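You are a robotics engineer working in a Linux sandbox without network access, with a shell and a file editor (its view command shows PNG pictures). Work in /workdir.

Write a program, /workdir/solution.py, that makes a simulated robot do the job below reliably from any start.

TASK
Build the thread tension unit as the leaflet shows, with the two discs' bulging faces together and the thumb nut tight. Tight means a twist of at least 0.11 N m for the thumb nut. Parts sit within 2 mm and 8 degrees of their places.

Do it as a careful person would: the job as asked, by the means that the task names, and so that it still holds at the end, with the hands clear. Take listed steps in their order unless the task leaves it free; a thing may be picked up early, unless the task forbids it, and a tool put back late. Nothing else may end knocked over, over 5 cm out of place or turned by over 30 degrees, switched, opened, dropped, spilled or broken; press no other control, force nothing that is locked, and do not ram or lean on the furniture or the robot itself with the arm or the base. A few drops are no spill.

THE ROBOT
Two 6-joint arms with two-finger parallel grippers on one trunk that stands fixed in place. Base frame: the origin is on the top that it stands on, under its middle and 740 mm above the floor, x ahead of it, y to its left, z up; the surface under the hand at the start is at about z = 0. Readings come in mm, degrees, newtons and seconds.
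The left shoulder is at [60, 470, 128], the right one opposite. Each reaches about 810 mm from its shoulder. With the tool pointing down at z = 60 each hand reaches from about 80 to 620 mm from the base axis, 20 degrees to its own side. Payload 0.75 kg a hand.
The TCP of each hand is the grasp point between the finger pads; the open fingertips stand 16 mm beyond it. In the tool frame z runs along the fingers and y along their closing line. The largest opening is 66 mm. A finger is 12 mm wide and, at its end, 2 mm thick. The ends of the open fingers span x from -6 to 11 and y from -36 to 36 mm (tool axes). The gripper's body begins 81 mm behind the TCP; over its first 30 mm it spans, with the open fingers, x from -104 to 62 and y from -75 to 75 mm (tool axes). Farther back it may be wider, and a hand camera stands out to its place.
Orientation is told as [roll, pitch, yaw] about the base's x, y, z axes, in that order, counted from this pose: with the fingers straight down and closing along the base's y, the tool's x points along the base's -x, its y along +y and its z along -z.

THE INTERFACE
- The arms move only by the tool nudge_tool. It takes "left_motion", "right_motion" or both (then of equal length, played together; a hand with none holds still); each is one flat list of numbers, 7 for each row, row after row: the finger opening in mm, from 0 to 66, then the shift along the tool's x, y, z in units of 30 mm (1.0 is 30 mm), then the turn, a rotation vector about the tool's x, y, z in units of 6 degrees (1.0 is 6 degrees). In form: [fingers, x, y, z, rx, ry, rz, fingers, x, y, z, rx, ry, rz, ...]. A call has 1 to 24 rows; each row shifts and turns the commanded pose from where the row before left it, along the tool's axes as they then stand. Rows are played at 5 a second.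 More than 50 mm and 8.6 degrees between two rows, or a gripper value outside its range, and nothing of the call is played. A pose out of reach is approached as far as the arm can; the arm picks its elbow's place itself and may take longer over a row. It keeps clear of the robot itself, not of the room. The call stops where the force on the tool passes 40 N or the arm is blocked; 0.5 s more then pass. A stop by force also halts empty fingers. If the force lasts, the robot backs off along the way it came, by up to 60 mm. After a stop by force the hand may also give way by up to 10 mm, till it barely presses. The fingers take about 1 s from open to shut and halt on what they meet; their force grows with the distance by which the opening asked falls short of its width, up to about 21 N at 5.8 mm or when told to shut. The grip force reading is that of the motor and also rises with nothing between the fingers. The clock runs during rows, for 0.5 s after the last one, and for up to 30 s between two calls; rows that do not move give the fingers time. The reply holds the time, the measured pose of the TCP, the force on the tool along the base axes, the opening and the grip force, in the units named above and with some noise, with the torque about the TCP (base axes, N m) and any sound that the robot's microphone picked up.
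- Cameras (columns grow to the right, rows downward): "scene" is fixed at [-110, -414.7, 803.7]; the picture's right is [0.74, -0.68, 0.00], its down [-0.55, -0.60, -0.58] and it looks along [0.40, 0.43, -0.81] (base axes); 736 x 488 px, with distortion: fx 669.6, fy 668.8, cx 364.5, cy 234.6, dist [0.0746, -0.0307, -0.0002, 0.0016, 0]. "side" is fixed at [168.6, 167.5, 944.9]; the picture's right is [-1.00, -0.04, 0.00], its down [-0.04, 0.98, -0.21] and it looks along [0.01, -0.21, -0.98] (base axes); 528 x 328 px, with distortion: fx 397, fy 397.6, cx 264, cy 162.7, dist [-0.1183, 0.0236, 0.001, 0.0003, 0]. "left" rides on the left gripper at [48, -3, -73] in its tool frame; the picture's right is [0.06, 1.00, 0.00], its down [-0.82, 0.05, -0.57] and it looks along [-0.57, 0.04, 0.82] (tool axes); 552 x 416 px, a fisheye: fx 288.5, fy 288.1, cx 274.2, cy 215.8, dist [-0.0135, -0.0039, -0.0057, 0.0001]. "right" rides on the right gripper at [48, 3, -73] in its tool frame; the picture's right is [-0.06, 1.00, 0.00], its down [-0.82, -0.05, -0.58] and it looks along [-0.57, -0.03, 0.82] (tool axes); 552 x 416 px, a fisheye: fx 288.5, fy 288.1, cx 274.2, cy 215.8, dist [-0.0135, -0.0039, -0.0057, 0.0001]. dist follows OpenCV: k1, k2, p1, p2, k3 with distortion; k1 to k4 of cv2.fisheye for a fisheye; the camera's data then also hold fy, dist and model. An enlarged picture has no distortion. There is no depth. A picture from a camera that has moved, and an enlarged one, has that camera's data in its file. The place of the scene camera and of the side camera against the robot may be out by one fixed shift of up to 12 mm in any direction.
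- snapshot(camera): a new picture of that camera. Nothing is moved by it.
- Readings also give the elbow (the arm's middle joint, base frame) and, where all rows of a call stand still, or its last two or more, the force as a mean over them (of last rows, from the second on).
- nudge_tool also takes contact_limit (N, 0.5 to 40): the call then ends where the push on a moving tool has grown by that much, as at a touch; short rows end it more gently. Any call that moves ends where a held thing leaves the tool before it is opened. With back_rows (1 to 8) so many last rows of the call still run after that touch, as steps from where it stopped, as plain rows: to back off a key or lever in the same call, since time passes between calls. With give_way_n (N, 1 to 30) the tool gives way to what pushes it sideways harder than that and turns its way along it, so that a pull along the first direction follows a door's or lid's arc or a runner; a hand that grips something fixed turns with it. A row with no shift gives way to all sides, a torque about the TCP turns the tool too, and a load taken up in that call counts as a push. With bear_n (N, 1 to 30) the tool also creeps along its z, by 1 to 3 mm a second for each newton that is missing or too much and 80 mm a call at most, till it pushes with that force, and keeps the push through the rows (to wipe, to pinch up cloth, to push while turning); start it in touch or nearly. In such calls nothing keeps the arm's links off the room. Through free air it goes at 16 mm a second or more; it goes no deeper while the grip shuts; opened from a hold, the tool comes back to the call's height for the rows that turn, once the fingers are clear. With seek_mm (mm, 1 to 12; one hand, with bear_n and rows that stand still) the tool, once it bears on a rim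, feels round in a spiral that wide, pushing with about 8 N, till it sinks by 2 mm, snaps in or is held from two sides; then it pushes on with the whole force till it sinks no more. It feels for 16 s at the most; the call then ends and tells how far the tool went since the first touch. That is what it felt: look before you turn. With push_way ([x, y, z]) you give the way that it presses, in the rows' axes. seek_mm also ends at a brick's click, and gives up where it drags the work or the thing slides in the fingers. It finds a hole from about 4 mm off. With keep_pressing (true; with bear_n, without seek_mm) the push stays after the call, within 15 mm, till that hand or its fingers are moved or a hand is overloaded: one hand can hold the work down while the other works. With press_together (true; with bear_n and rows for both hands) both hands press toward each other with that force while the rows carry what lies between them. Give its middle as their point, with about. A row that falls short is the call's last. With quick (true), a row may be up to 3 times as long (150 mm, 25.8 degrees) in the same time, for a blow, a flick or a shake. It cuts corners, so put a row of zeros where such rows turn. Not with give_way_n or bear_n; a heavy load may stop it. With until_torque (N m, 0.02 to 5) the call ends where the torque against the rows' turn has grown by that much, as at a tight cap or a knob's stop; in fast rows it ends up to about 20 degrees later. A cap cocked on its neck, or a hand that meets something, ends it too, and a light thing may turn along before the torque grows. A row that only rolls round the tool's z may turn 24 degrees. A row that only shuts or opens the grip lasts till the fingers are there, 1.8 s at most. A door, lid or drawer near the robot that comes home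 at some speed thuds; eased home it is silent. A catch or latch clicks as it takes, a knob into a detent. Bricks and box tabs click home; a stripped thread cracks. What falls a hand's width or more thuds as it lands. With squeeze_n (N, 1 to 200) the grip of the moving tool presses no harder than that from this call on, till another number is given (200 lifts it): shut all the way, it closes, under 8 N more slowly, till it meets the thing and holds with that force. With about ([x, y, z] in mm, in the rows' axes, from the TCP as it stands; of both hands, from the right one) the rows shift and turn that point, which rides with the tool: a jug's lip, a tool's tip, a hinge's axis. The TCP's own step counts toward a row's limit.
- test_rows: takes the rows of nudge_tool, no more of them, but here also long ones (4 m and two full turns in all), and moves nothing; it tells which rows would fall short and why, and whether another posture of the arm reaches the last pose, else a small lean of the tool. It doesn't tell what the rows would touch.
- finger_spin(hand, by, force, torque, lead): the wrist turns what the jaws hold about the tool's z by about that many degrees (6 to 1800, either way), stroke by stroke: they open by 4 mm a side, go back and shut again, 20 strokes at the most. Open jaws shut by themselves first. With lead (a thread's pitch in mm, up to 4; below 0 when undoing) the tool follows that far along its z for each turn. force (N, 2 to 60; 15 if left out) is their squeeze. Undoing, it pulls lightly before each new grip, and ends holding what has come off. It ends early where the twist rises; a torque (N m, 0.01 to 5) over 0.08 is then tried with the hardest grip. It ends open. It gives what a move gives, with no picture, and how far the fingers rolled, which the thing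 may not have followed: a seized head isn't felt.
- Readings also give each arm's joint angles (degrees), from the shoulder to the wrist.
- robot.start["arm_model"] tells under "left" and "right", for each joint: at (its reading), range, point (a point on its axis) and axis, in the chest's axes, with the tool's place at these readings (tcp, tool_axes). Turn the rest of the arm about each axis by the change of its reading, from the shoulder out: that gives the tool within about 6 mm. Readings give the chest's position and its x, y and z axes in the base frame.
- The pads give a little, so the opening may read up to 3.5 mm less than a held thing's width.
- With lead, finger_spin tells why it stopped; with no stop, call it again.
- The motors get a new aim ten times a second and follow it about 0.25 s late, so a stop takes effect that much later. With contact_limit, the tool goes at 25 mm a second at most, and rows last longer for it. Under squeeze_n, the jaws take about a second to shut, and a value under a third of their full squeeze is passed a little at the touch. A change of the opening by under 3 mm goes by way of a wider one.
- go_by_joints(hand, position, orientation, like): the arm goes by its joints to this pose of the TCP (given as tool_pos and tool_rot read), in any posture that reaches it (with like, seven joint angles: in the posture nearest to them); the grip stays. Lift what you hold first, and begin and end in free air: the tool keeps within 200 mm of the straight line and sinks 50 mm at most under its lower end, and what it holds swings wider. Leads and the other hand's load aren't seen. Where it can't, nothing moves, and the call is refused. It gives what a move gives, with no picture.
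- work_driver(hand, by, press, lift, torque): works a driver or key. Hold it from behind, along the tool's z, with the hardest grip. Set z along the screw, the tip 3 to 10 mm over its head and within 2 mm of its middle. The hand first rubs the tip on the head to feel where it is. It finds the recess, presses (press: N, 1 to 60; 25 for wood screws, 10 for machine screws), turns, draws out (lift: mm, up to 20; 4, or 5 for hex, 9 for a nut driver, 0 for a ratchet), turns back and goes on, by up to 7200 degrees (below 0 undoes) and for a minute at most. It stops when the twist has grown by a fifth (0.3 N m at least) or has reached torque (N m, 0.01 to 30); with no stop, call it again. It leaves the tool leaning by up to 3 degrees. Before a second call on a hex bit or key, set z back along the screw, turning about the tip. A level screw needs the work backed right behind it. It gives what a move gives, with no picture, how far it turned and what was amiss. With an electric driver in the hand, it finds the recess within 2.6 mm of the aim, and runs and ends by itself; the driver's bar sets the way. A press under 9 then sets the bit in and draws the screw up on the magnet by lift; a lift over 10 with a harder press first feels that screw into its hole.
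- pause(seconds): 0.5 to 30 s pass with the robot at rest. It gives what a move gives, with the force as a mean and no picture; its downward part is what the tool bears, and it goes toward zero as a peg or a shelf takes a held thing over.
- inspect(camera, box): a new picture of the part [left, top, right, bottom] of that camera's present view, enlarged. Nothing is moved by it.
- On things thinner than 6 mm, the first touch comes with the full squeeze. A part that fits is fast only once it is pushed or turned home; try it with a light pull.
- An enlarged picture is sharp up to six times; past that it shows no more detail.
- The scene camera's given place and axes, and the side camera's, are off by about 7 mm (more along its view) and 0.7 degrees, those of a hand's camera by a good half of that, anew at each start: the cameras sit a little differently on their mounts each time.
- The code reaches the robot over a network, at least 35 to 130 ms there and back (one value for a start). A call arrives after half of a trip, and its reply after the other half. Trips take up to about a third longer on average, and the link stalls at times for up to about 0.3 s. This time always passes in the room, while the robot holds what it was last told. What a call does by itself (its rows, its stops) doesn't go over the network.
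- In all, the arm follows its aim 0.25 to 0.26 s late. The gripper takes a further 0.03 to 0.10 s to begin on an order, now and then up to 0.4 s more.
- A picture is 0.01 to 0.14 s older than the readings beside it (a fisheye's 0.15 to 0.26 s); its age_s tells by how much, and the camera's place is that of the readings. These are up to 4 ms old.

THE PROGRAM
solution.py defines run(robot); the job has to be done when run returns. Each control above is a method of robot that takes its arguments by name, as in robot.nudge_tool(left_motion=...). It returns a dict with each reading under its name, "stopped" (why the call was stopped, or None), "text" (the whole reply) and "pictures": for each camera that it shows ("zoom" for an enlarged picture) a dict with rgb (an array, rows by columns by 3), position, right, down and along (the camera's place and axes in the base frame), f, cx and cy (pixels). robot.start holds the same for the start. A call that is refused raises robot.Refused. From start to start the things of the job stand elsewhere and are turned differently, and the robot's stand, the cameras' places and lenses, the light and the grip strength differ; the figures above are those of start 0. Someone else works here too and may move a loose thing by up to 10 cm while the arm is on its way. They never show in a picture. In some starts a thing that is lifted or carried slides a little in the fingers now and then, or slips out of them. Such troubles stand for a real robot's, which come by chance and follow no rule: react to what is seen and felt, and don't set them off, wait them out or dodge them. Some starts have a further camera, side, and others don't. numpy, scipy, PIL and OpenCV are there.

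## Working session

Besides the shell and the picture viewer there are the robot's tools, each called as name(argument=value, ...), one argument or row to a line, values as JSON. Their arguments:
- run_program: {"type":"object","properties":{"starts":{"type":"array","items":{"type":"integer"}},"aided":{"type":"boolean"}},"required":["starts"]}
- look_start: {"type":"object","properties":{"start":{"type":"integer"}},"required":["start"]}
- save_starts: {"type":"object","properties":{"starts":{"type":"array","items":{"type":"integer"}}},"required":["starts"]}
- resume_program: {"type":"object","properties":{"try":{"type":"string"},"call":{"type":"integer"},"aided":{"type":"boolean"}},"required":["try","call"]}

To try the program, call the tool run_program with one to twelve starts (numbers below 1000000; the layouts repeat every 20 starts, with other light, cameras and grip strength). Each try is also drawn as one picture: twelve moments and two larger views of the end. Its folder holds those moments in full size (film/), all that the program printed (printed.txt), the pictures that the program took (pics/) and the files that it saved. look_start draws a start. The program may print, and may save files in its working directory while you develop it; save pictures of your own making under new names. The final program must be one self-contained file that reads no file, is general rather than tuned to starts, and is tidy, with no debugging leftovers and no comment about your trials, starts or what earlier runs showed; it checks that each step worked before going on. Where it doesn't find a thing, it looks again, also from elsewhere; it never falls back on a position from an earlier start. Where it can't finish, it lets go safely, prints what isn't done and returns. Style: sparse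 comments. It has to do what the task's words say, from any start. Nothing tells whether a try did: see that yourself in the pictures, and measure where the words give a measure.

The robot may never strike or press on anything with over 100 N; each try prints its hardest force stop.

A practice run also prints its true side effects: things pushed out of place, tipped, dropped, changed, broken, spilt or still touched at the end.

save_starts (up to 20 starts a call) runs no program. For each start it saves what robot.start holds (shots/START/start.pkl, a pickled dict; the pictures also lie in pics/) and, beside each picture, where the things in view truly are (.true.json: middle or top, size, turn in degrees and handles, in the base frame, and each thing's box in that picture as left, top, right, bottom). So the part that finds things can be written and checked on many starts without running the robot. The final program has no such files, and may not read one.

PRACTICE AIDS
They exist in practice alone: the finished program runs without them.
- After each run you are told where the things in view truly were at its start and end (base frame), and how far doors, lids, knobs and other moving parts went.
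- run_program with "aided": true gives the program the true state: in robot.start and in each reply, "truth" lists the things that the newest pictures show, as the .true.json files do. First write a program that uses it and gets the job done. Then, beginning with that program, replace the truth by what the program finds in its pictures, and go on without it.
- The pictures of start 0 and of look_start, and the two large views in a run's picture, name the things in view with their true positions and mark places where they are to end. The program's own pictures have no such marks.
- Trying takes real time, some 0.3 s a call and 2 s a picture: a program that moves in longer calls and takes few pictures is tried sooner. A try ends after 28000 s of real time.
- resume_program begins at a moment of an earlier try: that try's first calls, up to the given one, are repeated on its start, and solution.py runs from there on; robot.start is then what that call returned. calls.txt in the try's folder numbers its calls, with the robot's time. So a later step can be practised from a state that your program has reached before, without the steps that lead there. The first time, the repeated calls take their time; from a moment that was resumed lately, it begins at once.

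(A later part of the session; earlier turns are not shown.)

```bash
cd /workdir && cat src/60_job.py src/70_build.py
```

```text
# ---------------------------------------------------------------- the workplace

class Workplace:
    """Knows where things are, and leads the hands among them."""

    def __init__(self, robot):
        self.robot = robot
        self.arms = [Arm(robot, side) for side in ("left", "right")]
        self.board, self.holder = None, Pose()
        self.loose, self.places, self.sightings, self.refuted = list(PARTS), {}, {}, []

    def park(self, arm):
        if not arm.parked:
            shoulder = arm.kinematics.shoulder
            home = arm.board.inv() @ Pose([shoulder[0] + 270, shoulder[1], 250.], attitude(0))
            arm.move(route(arm, arm.pose, home))
            arm.parked = True

    def call_in(self, arm):
        for other in self.arms:
            if other is not arm:
                self.park(other)
        if not arm.calibrated:
            self.calibrate(arm)

    def clearance(self, pose, opening, without=None):
        X = pose @ hand_points(opening)
        base = self.board @ X
        gaps = [gap_to_upright(base, *upright) for upright in UPRIGHTS]
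        gaps += [gap_to_leaflet(X), gap_to_holder(X, self.holder) + 4, (X[:, 2] - support_at(X))[-BODY_POINTS:]]
        gaps += [gap_to_upright(X, *place.p[:2], radius_of(part), place.p[2] + height_of(part) + 5) + 6
                 for part, place in self.places.items() if part is not without]
        return min(gap.min() for gap in gaps)

    def rate(self, arm, pose, opening, part=None):
        """A score for the room and the reach that a hand has at a pose and on its way down to it."""
        spare = min(arm.spare_reach(raised(pose)), arm.spare_reach(pose))
        if spare < 8:
            return -np.inf
        room = min(self.clearance(p, opening, part) for p in (pose, pose.moved(UP * 25), raised(pose)))
        if room < 2 or not (arm.reaches(pose) and arm.reaches(raised(pose))):
            return -np.inf
        return 3 * min(room, 10) + min(room, 22) + .3 * min(spare, 30)

    def best_attitude(self, arm, tips, lean, opening, part=None):
        best = -np.inf, None
        for roll in sorted(range(-150, 151, 15), key=abs):
            if best[0] < BEST_RATE - abs(roll) / 25:
                R = attitude(arm.bearing(tips) + roll, lean)
                score = self.rate(arm, tool_with(TIPS, tips, R), opening, part) - abs(roll) / 25
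                best = max(best, (score, R), key=first)
        return best

    def plan(self, part, tips):
        """The arm and attitude for a pick, and whether that arm can go on to the stud with it."""
        options = []
        for arm in self.arms:
            for lean in (0, 10, 18, 26, -12):
                score, R = self.best_attitude(arm, tips, lean, opening_for(part), part)
                if R is not None:
                    at_stud = tool_with(TIPS, self.holder.p, attitude(arm.bearing(self.holder.p), lean))
                    spare = arm.spare_reach(raised(at_stud))
                    onward = spare > 8 and (part is not NUT or lean == 0)
                    score += .4 * min(spare, 32) if onward else -100
                    options.append((score - .55 * abs(lean), arm, R, onward))
        if not options:
            raise Trouble("no hand can get at the " + part.name)
        return max(options, key=first)[1:]

    def sight(self, arm, doubt=(2., .5), reaches=(12, 6, 4, 2)):
        """Corrects the hand's pose by what its camera shows of the board."""
        fit = fit_pose([arm.picture()], board_outline(self.holder), Pose(), np.repeat(doubt, 3), reaches, arm.pose.p)
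        if fit.count >= 25:
            arm.correct(fit.pose.inv() @ arm.pose)
        return fit

    def sight_holder(self, arm, views, doubt, reaches):
        """Measures the holder against the hand. It stands level on the mat, so the rest is the hand's error."""
        fit = fit_pose(views, block_outline, self.holder, [doubt, doubt, 1.5, .2, .2, doubt], reaches)
        if fit.count < 35 or fit.sd[:2].max() > 1.:
            return False
        self.holder = level(fit.pose)
        arm.correct(self.holder @ fit.pose.inv() @ arm.pose)
        return True

    def calibrate(self, arm):
        """Finds where the hand truly is, and where its fingertips are before its camera."""
        side, measured = np.sign(arm.kinematics.shoulder[1]), False
        for x, y, z in ((-20, 150, 140), (-20, 80, 150), (30, 190, 140), (-40, 230, 140), (0, 120, 170)):
            tips = np.array([x, side * y, z], float)
            pose = tool_with(TIPS, tips, attitude(arm.bearing(tips)))
            if not arm.reaches(pose):
                continue
            arm.move(route(arm, arm.pose, pose), opening=45)
            arm.set_fingers(45)
            if not measured:
                fit = find_fingertips(arm.close_up().seen_from(arm.camera), arm.opening)
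                measured = fit.share > .55
                if measured:
                    arm.camera = arm.camera.moved(TIPS - fit.pose.p)
            fit = self.sight(arm, (15., 2.5), (60, 40, 25, 12, 6, 4, 2))
            if measured and fit.count > 80 and fit.sd[:3].max() < 2.5:
                arm.calibrated = True
                return
        raise Trouble("the %s hand could not find its bearings" % arm.side)

    def lookouts(self):
        """Cameras with their views of the work: the fixed ones first, then the hands' from many places."""
        for arm in self.arms:
            self.park(arm)
        for camera in ("scene", "side"):
            if camera in self.robot.start["pictures"]:
                view = View(self.robot.snapshot(camera=camera)["pictures"][camera])
                fit = find_board(view)
                if fit.count < 100 or fit.sd[:2].max() > 8:
                    continue
                if self.board is None or norm((fit.pose.p - self.board.p)[:2]) > 40:
                    self.board = level(fit.pose)
                    for arm in self.arms:
                        arm.board, arm.calibrated = self.board, False
                yield camera, view.seen_from(fit.pose.inv() @ view.pose)
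        if self.board is None:
            return
        for tips in LOOKOUTS:
            options = [(*self.best_attitude(arm, tips, lean, 66), arm) for arm in self.arms for lean in (0, 15)]
            _, R, arm = max(options, key=first)
            if R is not None:
                self.call_in(arm)
                arm.move(route(arm, arm.pose, tool_with(TIPS, tips, R)))
                arm.play([], rest=2)
                self.sight(arm, (3., 1.), (20, 12, 6, 4, 2))
                yield arm.side, arm.picture()

    def enlarged(self, camera, view, box):
        return View(self.robot.inspect(camera=camera, box=box)["pictures"]["zoom"], view).seen_from(view.pose)

    def locate_holder(self, camera, view):
        guess = find_holder(view)
        if guess is None:
            return False
        near = self.enlarged(camera, view, box_around(view, guess.p + UP * 25, 90))
        fit = fit_pose([near], block_outline, guess, [8, 8, .5, .1, .1, 8], (30, 20, 12, 6, 4, 2))
        if fit.share > .35:
            self.holder = level(fit.pose)
        return fit.share > .35

    def survey(self, wanted=None):
        """Looks till the holder and the wanted part are found."""
        found, holder_found = [], False
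        for camera, view in self.lookouts():
            holder_found = holder_found or self.locate_holder(camera, view)
            if wanted is not None:
                area = search_area()
                area = area[norm(area - view.pose.p) < (330 if view.lens == "fisheye" else np.inf)]
                for box in tiles(view, area):
                    tile = self.enlarged(camera, view, box)
                    found += find_parts(tile, area_of(tile, area), self.holder)
                self.sightings = allot(self.loose, found, self.refuted)
                self.places = {part: Pose(sighting.place) for part, sighting in self.sightings.items()}
            if holder_found and (wanted is None or wanted in self.places):
                return
        self.refuted = []
        raise Trouble("the %s is not to be seen" % (wanted.name if holder_found else "holder"))
# ---------------------------------------------------------------- the job

TIGHT = .11
SWING = 125
# The points of the tool that are set on a part's middle: the pads' middle, and near the wrist's axis for spinning.
PADS, AXLE = TIPS - EX * .7, np.array([.6, 0, TIPS[2]])


class Job(Workplace):
    def __init__(self, robot):
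        super().__init__(robot)
        self.carrier = self.held = None

    # ------------------------------------------------------------ taking and putting down

    def hover(self, arm, part, R):
        """Holds the open hand over a part and gives a close-up of it."""
        self.call_in(arm)
        place = self.places[part]
        above = tool_with(PADS, middle_of(part, place) + UP * (height_of(part) / 2 + 12), R)
        arm.land(above, opening_for(part), via=route(arm, arm.pose, above), learn=1.)
        self.sight(arm)
        return arm.close_up()

    def recognise(self, view, part):
        """Makes sure of a part in a close-up and measures its place."""
        expected = self.places[part].p
        found = [s for s in find_parts(view, (expected[:2] - 22, expected[:2] + 22), self.holder)
                 if s.part is kind_of(part) and norm((s.place - expected)[:2]) < 25]
        if found:
            guess = Pose(max(found, key=first).place)
            if part is SPRING:
                earlier = self.sightings[part]
                R = spring_attitude([(view, guess.p + UP * 9), (earlier.view, earlier.place + UP * 9)])
                guess = Pose(guess.p + UP * 9 - R[:, 2] * 9, R)
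            fit = fit_part(view, part, guess, 6, 3., 5. if lies(guess) else .6)
            if fit.share > .4 and (kind_of(part) is not LOWER_DISC or disc_side(view, guess) is part):
                self.places[part] = at_rest(view, part, fit)
                return
        self.refuted.append((part, self.sightings[part].place))
        raise Trouble("the %s is not where it was seen" % part.name)

    def grasp(self, arm, part, tips, R):
        pads, floor = AXLE if part is NUT else PADS, support_at(tips)
        for attempt in range(8):
            on_floor = tips[2] < floor + 1
            miss = arm.land(tool_with(pads, np.r_[tips[:2], floor - 1] if on_floor else tips, R), learn=.7 * (not on_floor))
            if on_floor or np.all(np.abs(miss @ R) < np.array([.7 if part is NUT else 1.2, 1.5, .8]) + .1 * attempt):
                break
        self.carrier, self.held = arm, arm.pose.inv() @ self.places.pop(part)
        arm.set_fingers(0)
        self.check_grip(part)
        arm.slide(arm.pose.moved(UP * 20))
        self.check_grip(part)

    def grips(self, part):
        return abs(self.carrier.opening + 1.5 - 2 * radius_of(part)) < 3.2

    def check_grip(self, part):
        if not self.grips(part):
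            raise Trouble("the %s is not in the fingers" % part.name)

    def pick(self, part):
        """Takes a part up so that it can go on to the stud, if need be by way of another place."""
        for _ in range(3):
            arm, R, onward = self.plan(part, self.places[part].p + UP * part.grip)
            self.recognise(self.hover(arm, part, R), part)
            if lies(self.places[part]):
                self.stand_up(part)
                continue
            self.grasp(arm, part, self.places[part].p + UP * (part.grip + .6), R)
            if onward:
                return
            self.set_down(part, lean_of(arm.pose))
        raise Trouble("the %s could not be taken up" % part.name)

    def stand_up(self, part):
        """Grips a lying part with the hand leaning one way and sets it down leaning the other."""
        place, options = self.places[part], []
        tips, yaw = middle_of(part, place) - place.R[:, 2] * 3, heading(place.R[:, 2])
        for arm in self.arms:
            for way, leans in ((0, (-35, 47)), (180, (47, -35)), (0, (-27, 47)), (180, (39, -35))):
                R = attitude(yaw + way, leans[0])
                score = self.rate(arm, tool_with(PADS, tips, R), opening_for(part), part)
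                options.append((score + abs(leans[0] - leans[1]), arm, R, leans[1]))
        score, arm, R, last_lean = max(options, key=first)
        if score == -np.inf:
            raise Trouble("no hand can get at the lying " + part.name)
        view = self.hover(arm, part, R)
        fit = fit_part(view, part, place, 9, 2., 3.)
        if fit.share < .4:
            raise Trouble("the %s is not where it was seen" % part.name)
        place = self.places[part] = fit.pose
        self.grasp(arm, part, middle_of(part, place) - place.R[:, 2] * 2 + R[:, 2] * 2.5, R)
        self.set_down(part, last_lean)

    def set_down(self, part, lean):
        """Puts the held part on a free place of the mat from which a hand can take it on to the stud."""
        arm, opening, options = self.carrier, opening_for(part), []
        for x, y in grid(np.arange(-80., 121, 40), np.arange(-240., 241, 40)):
            spot = np.array([x, y, MAT_Z])
            room = min(gap_to_holder(spot, self.holder), *norm(spot[:2] - PEGS), *(norm(spot - p.p) for p in self.places.values()))
            if room > 45:
                score, R = self.best_attitude(arm, spot + UP * 5, lean, opening)
                options.append((score - norm(spot - arm.pose.p) / 100, spot, R))
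        for _, spot, R in sorted(options, key=first, reverse=True):
            if R is not None and self.plan(part, spot + UP * part.grip)[2]:
                break
        else:
            raise Trouble("there is no free place for the " + part.name)
        # A part that is held aslant touches first with its rim.
        spot = spot + UP * radius_of(part) * np.sin(np.radians(tilt_of(R @ self.held.R[:, 2])))
        above = tool_with(self.held.p, spot + UP * 14, R)
        arm.land(above, via=route(arm, arm.pose, above), learn=1.)
        self.sight(arm)
        self.check_grip(part)
        arm.slide(tool_with(self.held.p, spot - UP * 1.5, R), step=2.)
        self.places[part] = Pose([*(arm.pose @ self.held.p)[:2], MAT_Z])
        self.let_go(opening, 40)
        self.sightings[part] = Sighting(1., part, self.places[part].p, arm.close_up())

    def let_go(self, opening, rise):
        arm, self.carrier = self.carrier, None
        arm.set_fingers(opening)
        arm.slide(arm.pose.moved(UP * rise), step=12.)

    # ------------------------------------------------------------ on to the stud

    def see_held(self, view, part, search):
        self.check_grip(part)
        arm = self.carrier
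        guess = arm.pose @ self.held
        fit, doubt = fit_part(view, part, guess, search, 1.5), 2.
        if fit.share < .55:
            pivot = guess @ (UP * part.grip)
            for tip in (-30, -20, -10, 0, 10, 20, 30):
                R = turn(arm.pose.R[:, 1] * tip)
                other = fit_part(view, part, Pose(pivot + R @ (guess.p - pivot), R @ guess.R), 7, 3., 3.)
                if other.share > fit.share + .08:
                    fit, doubt = other, 5.
        if fit.share < .3:
            raise Trouble("the %s is not seen in the fingers" % part.name)
        self.held = arm.pose.inv() @ weighed(view, part, fit, guess.p[2], doubt)

    def off_stud(self):
        return self.carrier.pose @ self.held.p - self.holder.p - UP * STUD_TOP

    def over_stud(self, height, roll):
        """The pose of the tool that holds the part upright over the stud's tip."""
        arm, axis = self.carrier, self.held.R[:, 2]
        lean = np.degrees(np.arctan2(axis[0], -axis[2]))
        R = attitude(arm.bearing(self.holder.p) + roll, -lean)
        return tool_with(self.held.p, self.holder.p + UP * (STUD_TOP + height), R)

    def align(self, part, roll):
        arm = self.carrier
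        high = self.over_stud(14, roll)
        arm.land(high, via=route(arm, arm.pose, high), learn=1.)
        self.sight(arm)
        wide, near = arm.lens.seen_from(arm.pose @ arm.camera), arm.close_up()
        self.see_held(near, part, 4)
        if not self.sight_holder(arm, [wide, near], 5., (30, 20, 12, 6, 4, 2)):
            raise Trouble("the holder is not where it was seen")
        for attempt in range(30):
            miss, allowed = arm.land(self.over_stud(2.8, roll), learn=.7 if attempt < 3 else .35), .55 + .03 * attempt
            if norm(miss[:2]) < allowed + .2:
                near = arm.close_up()
                self.see_held(near, part, 1.5)
                if self.sight_holder(arm, [near], 1., (8, 5, 3, 2)) and norm(self.off_stud()[:2]) < allowed:
                    return
        raise Trouble("the %s could not be lined up with the stud" % part.name)

    def thread(self, part):
        arm, depth = self.carrier, 14 if part is DIAL else 6
        self.align(part, 0)
        R = arm.pose.R
        arm.dip(self.off_stud()[2] + depth)
        self.see_held(arm.close_up(), part, 3)
        if self.off_stud()[2] > 3.5 - depth or norm(self.off_stud()[:2]) > 3:
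            raise Trouble("the %s did not go over the stud" % part.name)
        tips_above = (arm.pose @ TIPS - arm.pose @ self.held.p)[2] - 5 * np.sin(np.radians(abs(lean_of(arm.pose))))
        low = max(part.seat + .8, part.ledge + 1.5 - tips_above)
        arm.slide(tool_with(self.held.p, self.holder.p + UP * low, R))
        self.let_go(2 * radius_of(part) + 12, max(15., STUD_TOP + 12 - (arm.pose @ TIPS)[2]))
        if not self.is_seated(arm, part):
            raise Trouble("the %s is not seated on the stud" % part.name)

    def is_seated(self, arm, part):
        view = arm.close_up()
        self.sight_holder(arm, [view], 2., (12, 6, 4, 2))
        seat = self.holder.moved(UP * part.seat)
        view = view.seen_from(seat.inv() @ arm.pose @ arm.camera)
        if part is SPRING:
            def blue(*heights):
                X = np.vstack([circle(6, z, 36, None, 1., view.pose.p, (30, 70)).X for z in heights])
                return blueness(view, sample(view.image, view.project(X)[None])).mean()
            return blue(*np.arange(11, 16, .5)) > .3 and blue(*np.arange(28, 33, .5)) < .3
        fit = fit_part(view, part, Pose(), 2.5, 1.)
        return fit.share > .45 and norm(fit.pose.p[:2]) < 2.5 and abs(fit.pose.p[2]) < 3

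    # ------------------------------------------------------------ the thumb nut

    def see_nut(self, arm, nut):
        view = arm.close_up()
        fit = fit_part(view, NUT, Pose(nut), 6, 1.)
        if fit.share < .35 or not NUT.seat - 4 < fit.pose.p[2] < STUD_TOP + 2:
            raise Trouble("the thumb nut is not on the stud")
        nut = weighed(view, NUT, fit, nut[2], 2.5).p
        self.holder.p[:2] = nut[:2]
        return nut

    def regrip(self, arm, nut, pads):
        """Sets the open fingers round the nut, unless they are there already."""
        R, tips = attitude(heading(-arm.pose.R[:, 0])), nut + UP * 5.5
        for attempt in range(10):
            miss = arm.pose @ pads - tips
            if norm(miss[:2]) < .7 + .06 * attempt and abs(miss[2]) < 1.3:
                return
            arm.land(tool_with(pads, tips, R), 40, learn=.5)

    def spin(self, arm, wait):
        """A long stroke about the wrist's axis; tells whether the nut turned freely."""
        arm.aim = arm.aim.moved(-UP * .5)
        free = arm.roll(arm.wrist + SWING, 0, wait, until_torque=.08)
        arm.roll(arm.wrist - SWING, 32, 2)
        return free

    def wrench(self, arm):
        """A short stroke with the nut in the middle of the pads; gives the twist beyond the wrist's friction."""
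        arm.roll(4, 32, 0)
        friction = arm.mean_twist()
        arm.set_fingers(0)
        centre, twists = PADS * (1, 1, 0), []
        for _ in range(3):
            arm.play([arm.aim @ Pose(centre - turn(UP * a) @ centre, turn(UP * a)) for a in (4, 8, 12)], rest=0)
            twists.append(arm.mean_twist() - friction)
        arm.roll(-40, 32, 2)
        return max(twists)

    def screw_on(self):
        arm = self.carrier
        self.align(NUT, SWING)
        arm.dip(self.off_stud()[2] + 5)
        nut, self.carrier = np.r_[self.holder.p[:2], STUD_TOP - 4], None
        firm, twists, low_strokes = not self.spin(arm, 0), [], 0
        for _ in range(40):
            nut = self.see_nut(arm, nut)
            low_strokes += nut[2] < NUT.seat + .6
            if (firm and nut[2] < NUT.seat + 2) or low_strokes > 3:
                self.regrip(arm, nut, PADS)
                twists.append(self.wrench(arm))
                firm, low_strokes = twists[-1] > .05, 0
                if sum(twist > TIGHT + .015 for twist in twists) > 1 or sum(twist > .05 for twist in twists) > 7:
                    break
            else:
                self.regrip(arm, nut, AXLE)
                firm = not self.spin(arm, 4)
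                nut = nut - UP * .7 * (not firm)
        arm.slide(arm.pose.moved(UP * 30), step=12.)
        return max(twists, default=0.)

    # ------------------------------------------------------------ all of it

    def mount(self, part):
        if self.carrier is None:
            if part not in self.places:
                self.survey(part)
            self.pick(part)
        if part is not NUT:
            return self.thread(part)
        twist = self.screw_on()
        print("The thumb nut took a twist of %.2f N m%s." % (twist, "" if twist >= TIGHT else ", which is not tight"))

    def recover(self, part):
        """Draws the hands back, keeping a part that is still held, and forgets what may have moved."""
        if self.carrier is not None and not self.grips(part):
            self.carrier = None
        for arm in self.arms:
            if not arm.parked:
                if arm is not self.carrier:
                    arm.set_fingers(max(arm.opening, opening_for(part)))
                arm.slide(raised(arm.pose), step=12.)
        if self.carrier is None:
            self.places.pop(part, None)
        else:
            self.survey()

    def build(self):
        while self.loose:
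            part, failures = self.loose[0], 0
            while True:
                try:
                    if failures:
                        self.recover(part)
                    self.mount(part)
                    break
                except Trouble as trouble:
                    failures += 1
                    if failures > 5:
                        raise
                    print("Once more, as %s." % trouble)
            self.loose.remove(part)

    def leave(self):
        if self.carrier is not None and self.grips(self.loose[0]):
            self.set_down(self.loose[0], lean_of(self.carrier.pose))
        for arm in self.arms:
            if not arm.parked:
                arm.set_fingers(max(arm.opening, 40))
                self.park(arm)


def run(robot):
    job = Job(robot)
    for step in (job.build, job.leave):
        try:
            step()
        except Trouble as trouble:
            print("Stopped, as %s." % trouble)
    if job.loose:
        print("Not done: " + ", ".join(part.name for part in job.loose))
```

```bash
cd /workdir && cat src/20_arm.py src/40_room.py
```

```text
# ---------------------------------------------------------------- arms

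JOINTS = [0, 1, 3, 4, 5, 6]
SHOULDER = np.eye(6)[1]
# A joint with friction comes to rest short of its aim, by a like amount if it always comes the same way.
RUN_UP = np.array([1., -2.4, -1.2, 1.2, 1.2, 0.])
FRICTION = np.array([.17, .7, .3, .2, .2, .2])


class Kinematics:
    def __init__(self, start, side):
        model = start["arm_model"][side]
        chest = Pose(start["chest position"], orthonormal(np.array(start["chest axes"], float).T))
        self.at, self.limits = np.array(model["at"])[JOINTS], np.array(model["range"])[JOINTS]
        self.points = chest @ np.array(model["point"])[JOINTS]
        self.axes = unit(np.array(model["axis"])[JOINTS]) @ chest.R.T
        self.tool = chest @ Pose(model["tcp"], orthonormal(np.array(model["tool_axes"]).T))
        self.shoulder = self.points[1]
        self.hand_length = norm(self.tool.p - self.points[4])
        self.reach = norm(self.points[2] - self.shoulder) + norm(self.points[4] - self.points[2])

    def chain(self, q):
        link, axes, points = Pose(), [], []
        for axis, point, angle in zip(self.axes, self.points, q - self.at):
            axes.append(link.R @ axis)
            points.append(link @ point)
            R = turn(axis * angle)
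            link = link @ Pose(point - R @ point, R)
        tool, axes = link @ self.tool, np.array(axes)
        return tool, np.vstack([np.radians(np.cross(axes, tool.p - np.array(points))).T, axes.T])

    def forward(self, q):
        return self.chain(q)[0]

    def spare_reach(self, pose):
        return self.reach - norm(pose.p - pose.R[:, 2] * self.hand_length - self.shoulder)

    def solve(self, pose):
        """The joint angles of a pose, with the elbow up."""
        if self.spare_reach(pose) < 1:
            raise Trouble("a pose is out of reach")
        bearing, sense = heading(pose.p - self.shoulder), np.sign(self.axes[0, 2])
        q = np.array([sense * bearing, 20., 70., 0., 85., sense * wrapped(bearing - heading(-pose.R[:, 0]))])
        for _ in range(30):
            tool, J = self.chain(q)
            step = np.linalg.solve(J, np.r_[pose.p - tool.p, turn_of(pose.R @ tool.R.T)])
            q = q + step / max(1, np.abs(step).max() / 20)
            if np.abs(step).max() < 1e-3:
                if np.all((q > self.limits[:, 0] + 3) & (q < self.limits[:, 1] - 3)):
                    return q
                break
        raise Trouble("a pose is out of reach")


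def between(a, b, step=35., step_turn=7.):
    w = turn_of(b.R @ a.R.T)
    n = int(max(norm(b.p - a.p) / step, norm(w) / step_turn)) + 1
    return [Pose(a.p + (b.p - a.p) * k / n, turn(w * k / n) @ a.R) for k in range(1, n + 1)]


class Arm:
    """One arm. Its poses are where the tool truly is in the board frame, as far as that is known."""

    def __init__(self, robot, side):
        self.robot, self.side, self.board = robot, side, Pose()
        self.kinematics = Kinematics(robot.start, side)
        self.take(robot.start)
        self.aim, self.opening_aim = self.read, float(np.clip(self.opening, 0, 66))
        self.lens = View(robot.start["pictures"][side])
        self.camera = self.read.inv() @ self.lens.pose
        self.shift, self.twist, self.lag = np.zeros(3), np.eye(3), np.zeros(6)
        self.calibrated = self.parked = False

    def take(self, reply):
        roll, pitch, yaw = reply[self.side + "_tool_rot"]
        R = turn(UP * yaw) @ turn(EY * pitch) @ turn(EX * roll) @ TOOL_DOWN
        self.read = Pose(reply[self.side + "_tool_pos"], R)
        self.q = np.array(reply[self.side + "_joint angles"])[JOINTS]
        self.opening, self.torque = reply[self.side + "_opening"], np.array(reply[self.side + "_torque"])
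        self.stopped = reply["stopped"]

    @property
    def pose(self):
        told = self.board.inv() @ self.read
        return Pose(told.p + self.shift, self.twist @ told.R)

    @property
    def wrist(self):
        """How far the wrist stands turned from its middle, anticlockwise from above."""
        return -np.sign(self.kinematics.axes[0, 2]) * self.q[5]

    def correct(self, pose):
        told = self.board.inv() @ self.read
        self.shift, self.twist = pose.p - told.p, pose.R @ told.R.T

    def as_read(self, pose):
        return self.board @ Pose(pose.p - self.shift, self.twist.T @ pose.R)

    def joints_for(self, pose):
        return self.kinematics.solve(self.as_read(pose))

    def reaches(self, pose):
        try:
            self.joints_for(pose)
        except Trouble:
            return False
        return True

    def spare_reach(self, pose):
        return self.kinematics.spare_reach(self.as_read(pose))

    def within_reach(self, pose):
        """The pose, drawn towards the shoulder as far as need be."""
        inward = unit(self.board.inv() @ self.kinematics.shoulder - pose.p) * (1, 1, 0)
        for k in range(0, 200, 5):
            if self.spare_reach(pose.moved(inward * k)) > 4:
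                return pose.moved(inward * k)
        return pose

    def bearing(self, point):
        return heading(point - self.board.inv() @ self.kinematics.shoulder)

    def send(self, rows, aim, **options):
        self.parked = False
        try:
            self.take(self.robot.nudge_tool(**{self.side + "_motion": [float(x) for x in np.ravel(rows)]}, **options))
        except self.robot.Refused as refusal:
            raise Trouble("a move was refused (%s)" % refusal)
        self.aim = self.read if self.stopped else aim
        return not self.stopped

    def play(self, aims, opening=None, rest=1, **options):
        """Leads the commanded pose through the aims (base frame); tells whether it got to the end."""
        if opening is not None:
            self.opening_aim = float(np.clip(opening, 0, 66))
        path = [self.aim]
        for aim in aims:
            path += between(path[-1], aim)
        path += [path[-1]] * rest
        for first in range(0, len(path) - 1, 24):
            part = path[first:first + 25]
            steps = [a.inv() @ b for a, b in zip(part, part[1:])]
            if not self.send([[self.opening_aim, *(s.p / 30), *(turn_of(s.R) / 6)] for s in steps], part[-1], **options):
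                return False
        return True

    def set_fingers(self, opening):
        self.play([], opening, rest=5 if opening == 0 else 3)

    def roll(self, degrees, opening, wait, **options):
        """Sets the fingers, then turns the wrist alone; clockwise from above is positive."""
        n, self.opening_aim = int(abs(degrees) / 22) + 1, opening
        rows = [[opening, 0, 0, 0, 0, 0, 0]] * wait + [[opening, 0, 0, 0, 0, 0, degrees / n / 6]] * n
        return self.send(rows, self.aim @ Pose(R=turn(UP * degrees)), **options)

    def mean_twist(self):
        """The wrist's torque about the upright, from several readings at rest."""
        readings = []
        for _ in range(4):
            self.play([], rest=2)
            readings.append(self.torque[2])
        return np.mean(readings)

    def follow(self, joints, opening=None):
        if not self.play([self.kinematics.forward(q + self.lag) for q in joints], opening):
            raise Trouble("the %s arm was stopped: %s" % (self.side, self.stopped))

    def move(self, poses, opening=None):
        self.follow([self.joints_for(pose) for pose in poses], opening)

    def land(self, pose, opening=None, via=(), learn=.7):
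        """Comes down on a pose from some 25 mm above it; gives the miss."""
        q = self.joints_for(pose)
        self.follow([self.joints_for(p) for p in via] + [q + RUN_UP * k for k in (1, 1, .5, .2, .05, 0)], opening)
        self.lag = self.lag + learn * np.clip(q - self.q, -2.5, 2.5)
        return self.pose.p - pose.p

    def slide_joints(self, q, rows):
        """Goes straight on from where it is, taking up each joint's friction first."""
        way = np.clip((q - self.q) / .2, -1, 1)
        slack = FRICTION * (way + np.sign(RUN_UP))
        self.follow([self.q + (q - self.q) * k / rows + slack for k in range(rows + 1)])

    def slide(self, pose, step=5.):
        self.slide_joints(self.joints_for(pose), int(norm(pose.p - self.pose.p) / step) + 1)

    def dip(self, depth):
        """Lowers the tool by the shoulder alone, so that no other joint slips."""
        rate = -self.kinematics.chain(self.q)[1][2, 1]
        self.slide_joints(self.q + SHOULDER * depth / rate, int(depth / 1.5) + 1)

    def picture(self):
        self.lens = View(self.robot.snapshot(camera=self.side)["pictures"][self.side])
        return self.lens.seen_from(self.pose @ self.camera)

    def close_up(self):
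        """An enlarged picture of the fingertips and what lies just beyond them."""
        box = box_around(self.lens.seen_from(self.camera), TIPS + UP * 20, 43)
        zoom = self.robot.inspect(camera=self.side, box=box)["pictures"]["zoom"]
        return View(zoom, self.lens).seen_from(self.pose @ self.camera)


def box_around(view, point, radius):
    half = min(view.f[0] * radius / norm(point - view.pose.p), view.size.min() / 2 - 1)
    middle = np.clip(view.project(point), half, view.size - 1 - half)
    return [int(round(x)) for x in (*(middle - half), *(middle + half))]
# ---------------------------------------------------------------- keeping clear

TRAVEL_Z = 132.
BODY_POINTS, BEST_RATE = 162, 61.
PEGS = np.array([(-50, -195), (-60, 125), (5, -120), (50, -205), (-77, -117), (0, 197)], float)
# Uprights of the robot itself, in the base frame: x, y, radius, height.
UPRIGHTS = ((0, 0, 58, 60), (0, 0, 48, 130), (0, 0, 27, 2000), (60, 470, 105, 190), (60, -470, 105, 190))


def hand_points(opening):
    """Points on the outside of the fingers, the camera and the gripper's body, in the tool frame."""
    points = []
    for h in (0, 7, 14, 25, 40, 55, 75):
        y = min(opening / 2 + 2 + .55 * h, 75)
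        points.append(TIPS + grid(np.linspace(-5 - .4 * h, 5 + .25 * h, 3), [-y, -opening / 2, opening / 2, y], [-h]))
    points.append(grid([30., 50., 70.], [-25., 0., 25.], [-58., -90.]))
    points.append(grid(np.linspace(-104, 62, 9), np.linspace(-75, 75, 8), [-81., -111.]))
    return np.vstack(points)


def gap_to_upright(X, x, y, radius, height):
    return np.maximum(norm(X[..., :2] - (x, y)) - radius, X[..., 2] - height)


def gap_to_leaflet(X):
    front = MAT_CENTRE[0] + BOARD_HALF[0] + 15 + .5 * X[..., 2]
    return np.maximum(np.maximum(.9 * (front - X[..., 0]), np.abs(X[..., 1]) - 290), X[..., 2] - 275)


def gap_to_holder(X, holder):
    X = holder.inv() @ X
    block = np.maximum((np.abs(X[..., :2]) - BLOCK_HALF).max(-1), X[..., 2] - FLANGE_Z)
    return np.minimum(block, gap_to_upright(X, 0, 0, 16, STUD_TOP + 3))


def support_at(xy):
    return MAT_Z * np.all(np.abs(xy[..., :2] - MAT_CENTRE) < BOARD_HALF, -1)


def rests_for(view, part, place):
    """The places along the line of sight at which a part would have something under it, the likeliest first."""
    on_peg, on_mat, on_table = (along_sight(view, part, place, z) for z in (MAT_Z + part.peg, MAT_Z, 0.))
    rests = [on_peg] * bool(part.peg and min(norm(on_peg[:2] - PEGS)) < 10)
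    rests += [on_mat] * bool(np.all(np.abs(on_mat[:2] - MAT_CENTRE) < np.add(BOARD_HALF, 4)))
    return rests + [on_table] * bool(not rests or support_at(on_table) == 0)


def at_rest(view, part, fit):
    lift = UP * 9 * lies(fit.pose)
    rest = min(rests_for(view, part, fit.pose.p - lift), key=lambda p: abs(p[2] + lift[2] - fit.pose.p[2])) + lift
    return Pose(weighed(view, part, fit, rest[2], 2.).p, fit.pose.R if lies(fit.pose) else np.eye(3))


def tool_with(point, at, R):
    """The pose of the tool that puts one of its points at a place."""
    return Pose(at - R @ point, R)


def raised(pose):
    return pose.moved(UP * max(0., TRAVEL_Z - (pose @ TIPS)[2]))


def route(arm, start, end):
    """Up, across and to above the end; the wrist turns by way of its middle, not past its stops."""
    a, b = raised(start), raised(end)
    rolls = [wrapped(heading(-pose.R[:, 0]) - arm.bearing(pose.p)) for pose in (a, b)]
    middle = (a.p + b.p) / 2
    middle = Pose(middle, attitude(arm.bearing(middle) + np.mean(rolls), (lean_of(a) + lean_of(b)) / 2))
    return [arm.within_reach(pose) for pose in (a, middle, b)]


def lean_of(pose):
    return np.degrees(np.arcsin(-pose.R[2, 0]))
```

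```bash
cd /workdir && cat src/10_views.py
```

```text
"""Builds the thread tension unit.

Places are in the board frame (mm): origin on the table under the stud, axes along the board.
The hand cameras measure where the hands truly are in that frame.
"""
import copy
from collections import namedtuple

import cv2
import numpy as np
from scipy.ndimage import gaussian_filter1d

EX, EY, UP = np.eye(3)
TOOL_DOWN = np.diag([-1., 1., -1.])

MAT_Z, MAT_CENTRE, MAT_HALF, BOARD_HALF = 11., np.array([25., 0.]), (146., 316.), (150., 320.)
BLOCK_HALF, BLOCK_Z, BLOCK_BEVEL = (32., 42.), (12., 33.), 1.3
FLANGE_R, FLANGE_Z, STUD_R, STUD_TOP = 14., 46., 3., 90.
TIPS = np.array([3.7, 0., 16.])


class Trouble(Exception):
    """A step did not work."""


def first(items):
    return items[0]


def norm(v):
    return np.linalg.norm(v, axis=-1)


def unit(v):
    return v / (norm(v)[..., None] + 1e-12)


def ramp(x, low, high):
    return np.clip((x - low) / (high - low), 0, 1)


def turn(degrees):
    return cv2.Rodrigues(np.radians(np.asarray(degrees, float)))[0]


def turn_of(R):
    w = np.array([R[2, 1] - R[1, 2], R[0, 2] - R[2, 0], R[1, 0] - R[0, 1]]) / 2
    return unit(w) * np.degrees(np.arctan2(norm(w), (np.trace(R) - 1) / 2))


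def turn_between(a, b):
    w = np.cross(a, b)
    return turn(unit(w) * np.degrees(np.arctan2(norm(w), a @ b)))


def heading(v):
    return np.degrees(np.arctan2(v[1], v[0]))


def wrapped(degrees):
    return (degrees + 180) % 360 - 180


def tilt_of(axis):
    return np.degrees(np.arccos(np.clip(axis[2], -1, 1)))


def orthonormal(M):
    U, _, Vt = np.linalg.svd(M)
    return U @ Vt


def attitude(yaw, lean=0., roll=0.):
    """Fingers down, the camera looking towards yaw; lean swings the fingers that way."""
    return turn(UP * yaw) @ turn(-EY * lean) @ turn(EX * roll) @ TOOL_DOWN


class Pose:
    def __init__(self, p=(0, 0, 0), R=np.eye(3)):
        self.p, self.R = np.array(p, float), R

    def __matmul__(self, other):
        if isinstance(other, Pose):
            return Pose(self @ other.p, self.R @ other.R)
        return other @ self.R.T + self.p

    def inv(self):
        return Pose(-self.R.T @ self.p, self.R.T)

    def moved(self, shift):
        return Pose(self.p + shift, self.R)


# ---------------------------------------------------------------- pictures

def sample(image, uv):
    return cv2.remap(image, uv[..., 0].astype(np.float32), uv[..., 1].astype(np.float32),
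                     cv2.INTER_LINEAR, borderMode=cv2.BORDER_REPLICATE)


def chroma(colour):
    c = np.log(np.maximum(colour, 0) + 6.)
    return np.stack([c[..., 0] - c[..., 1], c[..., 2] - c[..., 1]], -1)


def greenest(image):
    """The chroma and the brightness of the mat."""
    px = cv2.GaussianBlur(image, (0, 0), 2)[::4, ::4].reshape(-1, 3)
    px = px[(px[:, 1] > 45) & (px.max(1) < 245)]
    if len(px) < 50:
        return np.zeros(2), 100.
    c = chroma(px)
    green = -c.mean(1) - .25 * np.abs(c[:, 0] - c[:, 1])
    mode = np.median(c[green >= np.percentile(green, 92)], 0)
    for _ in range(5):
        near = norm(c - mode)
        near = near <= max(.05, near.min())
        mode = np.median(c[near], 0)
    return mode, np.median(px[near].mean(1))


class View:
    def __init__(self, picture, whole=None):
        self.image = np.asarray(picture["rgb"], np.float32)
        self.size = np.array(self.image.shape[1::-1])
        axes = np.array([picture[k] for k in ("right", "down", "along")], float).T
        self.pose = Pose(picture["position"], orthonormal(axes))
        self.f = np.array([picture["f"], picture.get("fy", picture["f"])], float)
        self.c = np.array([picture["cx"], picture["cy"]], float)
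        self.lens, self.k = picture.get("model"), picture.get("dist")
        self.mat, self.level = greenest(self.image) if whole is None else (whole.mat, whole.level)

    def seen_from(self, pose):
        other = copy.copy(self)
        other.pose = pose
        return other

    def project(self, X):
        P, k = (X - self.pose.p) @ self.pose.R, self.k
        if self.lens == "fisheye":
            r = norm(P[..., :2]) + 1e-9
            t = np.arctan2(r, P[..., 2])
            s = np.minimum(t, 1.25) ** 2
            xy = P[..., :2] * (t * (1 + s * (k[0] + s * (k[1] + s * (k[2] + s * k[3])))) / r)[..., None]
        else:
            xy = P[..., :2] / np.maximum(P[..., 2:], 1.)
            if self.lens is not None:
                x, y = xy[..., 0], xy[..., 1]
                s = np.minimum(x * x + y * y, 1.5)
                g = 1 + s * (k[0] + s * (k[1] + s * k[4]))
                xy = np.stack([x * g + 2 * k[2] * x * y + k[3] * (s + 2 * x * x),
                               y * g + k[2] * (s + 2 * y * y) + 2 * k[3] * x * y], -1)
        return xy * self.f + self.c

    def rays(self, uv):
        uv = np.asarray(uv, float).reshape(-1, 1, 2)
        K = np.array([[self.f[0], 0, self.c[0]], [0, self.f[1], self.c[1]], [0, 0, 1]])
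        if self.lens is None:
            xy = (uv - self.c) / self.f
        else:
            undistort = cv2.fisheye.undistortPoints if self.lens == "fisheye" else cv2.undistortPoints
            xy = undistort(uv, K, np.array(self.k, float))
        return unit(np.c_[xy[:, 0], np.ones(len(xy))] @ self.pose.R.T)

    def on_plane(self, uv, z):
        d = self.rays(uv)
        return self.pose.p + d * ((z - self.pose.p[2]) / np.minimum(d[:, 2], -.02))[:, None]

    def shows(self, uv, margin=4):
        inside = np.all((uv > margin) & (uv < self.size - 1 - margin), -1)
        if self.lens == "fisheye":
            inside &= norm(uv - self.c) < self.f[0] * .93
        return inside

    def off_mat(self, colour):
        return norm(chroma(colour) - self.mat)

    def brightness(self, colour):
        return np.log((colour.mean(-1) + 6) / (self.level + 6))


# ---------------------------------------------------------------- fitting outlines to edges

# Points of a model's outline with their tangents and outward directions, and how to find their edge.
Curve = namedtuple("Curve", "X T O finder weight", defaults=(1.,))
Fit = namedtuple("Fit", "pose share count sd")


def line(a, b, n, outward, finder, weight=1.):
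    a, b = np.asarray(a, float), np.asarray(b, float)
    X = a + (b - a) * ((np.arange(n) + .5) / n)[:, None]
    return Curve(X, np.tile(unit(b - a), (n, 1)), np.tile(outward, (n, 1)), finder, weight)


def circle(r, z, n, finder, weight=1., eye=EX, span=(0., 180.)):
    """Those of a circle's n points that lie within span (degrees) of the side that faces the eye."""
    a = (np.arange(n) + .5) * 360 / n - 180
    a = np.radians(heading(eye) + a[(np.abs(a) >= span[0]) & (np.abs(a) <= span[1])])
    O = np.c_[np.cos(a), np.sin(a), np.zeros(len(a))]
    return Curve(O * r + UP * z, np.cross(UP, O), O, finder, weight)


def profiles(image, uv, n, reach, width):
    s = np.arange(-reach, reach + .01, .5)
    P = uv[:, None] + n[:, None] * s[None, :, None]
    t = np.c_[-n[:, 1], n[:, 0]][:, None]
    return s, sum(sample(image, P + k * t) for k in range(-width, width + 1)) / (2 * width + 1)


def edge(test=None, innermost=False):
    """A finder of the strongest near edge, or the first from inside, whose two sides pass the test."""
    def finder(view, uv, n, reach):
        s, colours = profiles(view.image, uv, n, reach + 4, 2)
        G = 2 * norm(gaussian_filter1d(colours, 2, axis=1, order=1))
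        s, a, b, c = s[8:-8], G[:, 7:-9], G[:, 8:-8], G[:, 9:-7]
        score = np.sqrt(b) * ((b > a) & (b >= c) & (b > 1.5)) * np.exp(-.5 * (s / (.6 * reach)) ** 2)
        if innermost:
            clear = (score > 0) & (b > .22 * b.max(1, keepdims=True) + 1)
            score = score * (clear & (clear.cumsum(1) == 1))
        if test is not None:
            smooth = gaussian_filter1d(colours, 1.5, axis=1)
            score = score * test(view, smooth[:, 2:-14], smooth[:, 14:-2])
        i, k = np.arange(len(uv)), score.argmax(1)
        a, b, c = a[i, k], b[i, k], c[i, k]
        return s[k] + .25 * (a - c) / np.minimum(a - 2 * b + c, -1e-6), score[i, k] > 0
    return finder


def leaves_mat(view, inner, outer):
    d = view.off_mat(inner)
    return (d < .1) & (view.off_mat(outer) > d + .04) & (outer[..., 0] > inner[..., 0] + 8) & (inner[..., 1] > 40)


def leaves_block(view, inner, outer):
    c = chroma(inner) - view.mat
    return (view.off_mat(outer) < .09) & (c[..., 1] > .12) & (c[..., 1] - c[..., 0] > .03)


def leaves_finger(view, inner, outer):
    return (outer.sum(-1) > 1.5 * inner.sum(-1)) & (inner.max(-1) < 100)


def block_top_edge(view, uv, n, reach):
    """Finds where the mat's colour sets in, whatever the shading of the block's bevel."""
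    if reach > 10:
        return edge(leaves_block)(view, uv, n, reach)
    s, colours = profiles(view.image, uv, n, reach + 6, 3)
    ok = leaves_block(view, colours[:, :6].mean(1), colours[:, -6:].mean(1))
    if ok.sum() < 3:
        return np.zeros(len(uv)), np.zeros(len(uv), bool)
    light = (colours / 255) ** 2.2
    block, mat = unit(np.median(unit(light[ok, :6].mean(1)), 0)), np.median(light[ok, -6:].mean(1), 0)
    G = gaussian_filter1d(light @ (mat - block * (block @ mat)), 2.4, axis=1, order=1)
    i, k = np.arange(len(uv)), G[:, 12:-12].argmax(1) + 12
    a, b, c = G[i, k - 1], G[i, k], G[i, k + 1]
    return s[k] + .25 * (a - c) / np.minimum(a - 2 * b + c, -1e-12), ok & (b >= a) & (b >= c)


def outline_in(view, curve):
    uv = view.project(curve.X)
    t = unit(view.project(curve.X + .05 * curve.T) - uv)
    n = np.c_[t[:, 1], -t[:, 0]]
    side = ((view.project(curve.X + .05 * curve.O) - uv) * n).sum(1)
    return uv, n * np.where(side < 0, -1, 1)[:, None]


def match_edges(view, curves, reach):
    """For the outline's points in view: the points, their edges' pixels, normals and weights (0: none)."""
    found = [(np.zeros((0, 3)), np.zeros((0, 2)), np.zeros((0, 2)), np.zeros(0))]
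    for curve in curves:
        uv, n = outline_in(view, curve)
        seen = view.shows(uv)
        if seen.any():
            uv, n = uv[seen], n[seen]
            off, ok = curve.finder(view, uv, n, reach)
            found.append((curve.X[seen], uv + n * off[:, None], n, ok * curve.weight))
    return [np.concatenate(column) for column in zip(*found)]


def fit_pose(views, model, guess, sd, reaches, pivot=None, start=None):
    """Moves a rigid model till its outline lies on the pictures' edges.

    model(eye, view) gives its curves. sd is the guess's doubt: mm, and degrees about the pivot.
    reaches are the distances (pixels) over which edges are sought, round by round.
    """
    pivot = guess.p if pivot is None else pivot
    prior = np.diag(1 / np.asarray(sd, float) ** 2)

    def placed(x):
        R = turn(x[3:])
        return Pose(pivot + x[:3] + R @ (guess.p - pivot), R @ guess.R)

    def misfit(x):
        back = placed(x).inv()
        return np.concatenate([((v.seen_from(back @ v.pose).project(X) - U) * N).sum(1)
                               for v, (X, U, N, _) in zip(views, matches)])

    x = np.zeros(6)
    if start is not None:
        x[3:] = turn_of(start.R @ guess.R.T)
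        x[:3] = start.p - placed(x).p
    for reach in reaches:
        local = [v.seen_from(placed(x).inv() @ v.pose) for v in views]
        matches = [match_edges(v, model(v.pose.p, v), reach) for v in local]
        weight = np.concatenate([m[3] for m in matches])
        r = misfit(x)
        J = np.stack([misfit(x + .01 * e) - r for e in np.eye(6)], 1) / .01
        for scale in np.maximum(reach * np.array([.5, .3, .2, .15, .15]), .45):
            # Neighbouring points share their errors, so each counts for little.
            w = .15 * weight / (scale ** 2 + r ** 2) / (1 + (r / (3 * scale)) ** 2)
            H = J.T @ (J * w[:, None]) + prior
            step = -np.linalg.solve(H, J.T @ (w * r) + prior @ x)
            x, r = x + step, r + J @ step
    good = (weight > 0) & (np.abs(r) < 1.)
    return Fit(placed(x), good.sum() / max(len(r), 1), good.sum(), np.sqrt(np.diag(np.linalg.inv(H))))


def mat_outline(eye, view):
    curves = []
    for O, T, across, along in ((EX, EY, *MAT_HALF), (EY, EX, *MAT_HALF[::-1])):
        for sign in (1, -1):
            mid, half = np.r_[MAT_CENTRE, MAT_Z] + sign * O * across, along - 3
            curves.append(line(mid - T * half, mid + T * half, int(half / 3), sign * O, edge(leaves_mat), .6))
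    return curves


def block_outline(eye, view):
    curves, b = [], BLOCK_BEVEL
    for k, sign in ((0, 1), (0, -1), (1, 1), (1, -1)):
        O, T = sign * np.eye(3)[k], np.eye(3)[1 - k]
        beyond = (eye @ O - BLOCK_HALF[k]) / (eye[2] - MAT_Z)
        mid = O * (BLOCK_HALF[k] - b) + UP * (BLOCK_Z[0] + b if beyond > 0 else BLOCK_Z[1] - b)
        n = unit(np.cross(T, mid - eye))
        n, half = n * np.sign(n @ O), BLOCK_HALF[1 - k] - 3
        finder, weight = (block_top_edge, 1.) if beyond < .02 else (edge(leaves_block), .3)
        count = int(half * (.4 if view.lens else 1))
        curves.append(line(mid + b * n - T * half, mid + b * n + T * half, count, n, finder, weight))
    return curves


def board_outline(holder):
    def model(eye, view):
        return mat_outline(eye, view) + [c._replace(X=holder @ c.X, T=c.T @ holder.R.T, O=c.O @ holder.R.T)
                                         for c in block_outline(holder.inv() @ eye, view)]
    return model


def finger_outline(opening):
    """The fingers' ends, from the middle between the tips."""
    curves = []
    for s in (1, -1):
        near, far = np.array([5., s * opening / 2, 0]), np.array([-5., s * opening / 2, 0])
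        curves += [line(near - EX, far + EX, 12, -s * EY, edge(leaves_finger)),
                   line(far + [-.5, s * .14, -1.3], far + [-6., s * 1.7, -16], 16, -s * EY, edge(leaves_finger)),
                   line(near + [.4, s * 3.3, -2], near + [2.7, s * 8.9, -14], 16, s * EY + UP, edge(leaves_finger))]
    return curves


def best_shift(view, curves, shifts, contrast, gap=2.):
    """The shift of an outline at which the colours on its two sides differ most as they should."""
    uv, n = (np.concatenate(a) for a in zip(*(outline_in(view, c) for c in curves)))
    at = view.project(np.concatenate([c.X for c in curves]) + shifts[:, None])
    score = contrast(view, sample(view.image, at - gap * n), sample(view.image, at + gap * n))
    return shifts[(score * view.shows(at)).sum(1).argmax()]


def grid(*axes):
    return np.stack(np.meshgrid(*axes, indexing="ij"), -1).reshape(-1, len(axes))


def find_fingertips(view, opening):
    """The middle between the fingertips, for a view that is posed in the tool's frame."""
    curves, span = finger_outline(opening), np.arange(-12., 12.1, .8)
    shifts = TIPS + grid(span, span, np.arange(-12., 12.1, 1.5)) @ view.pose.R.T
    guess = Pose(best_shift(view, curves, shifts, leaves_finger, 4.))
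    return fit_pose([view], lambda eye, v: curves, guess, [5, 5, 5, .01, .01, .01], (6, 4, 3, 2))
```

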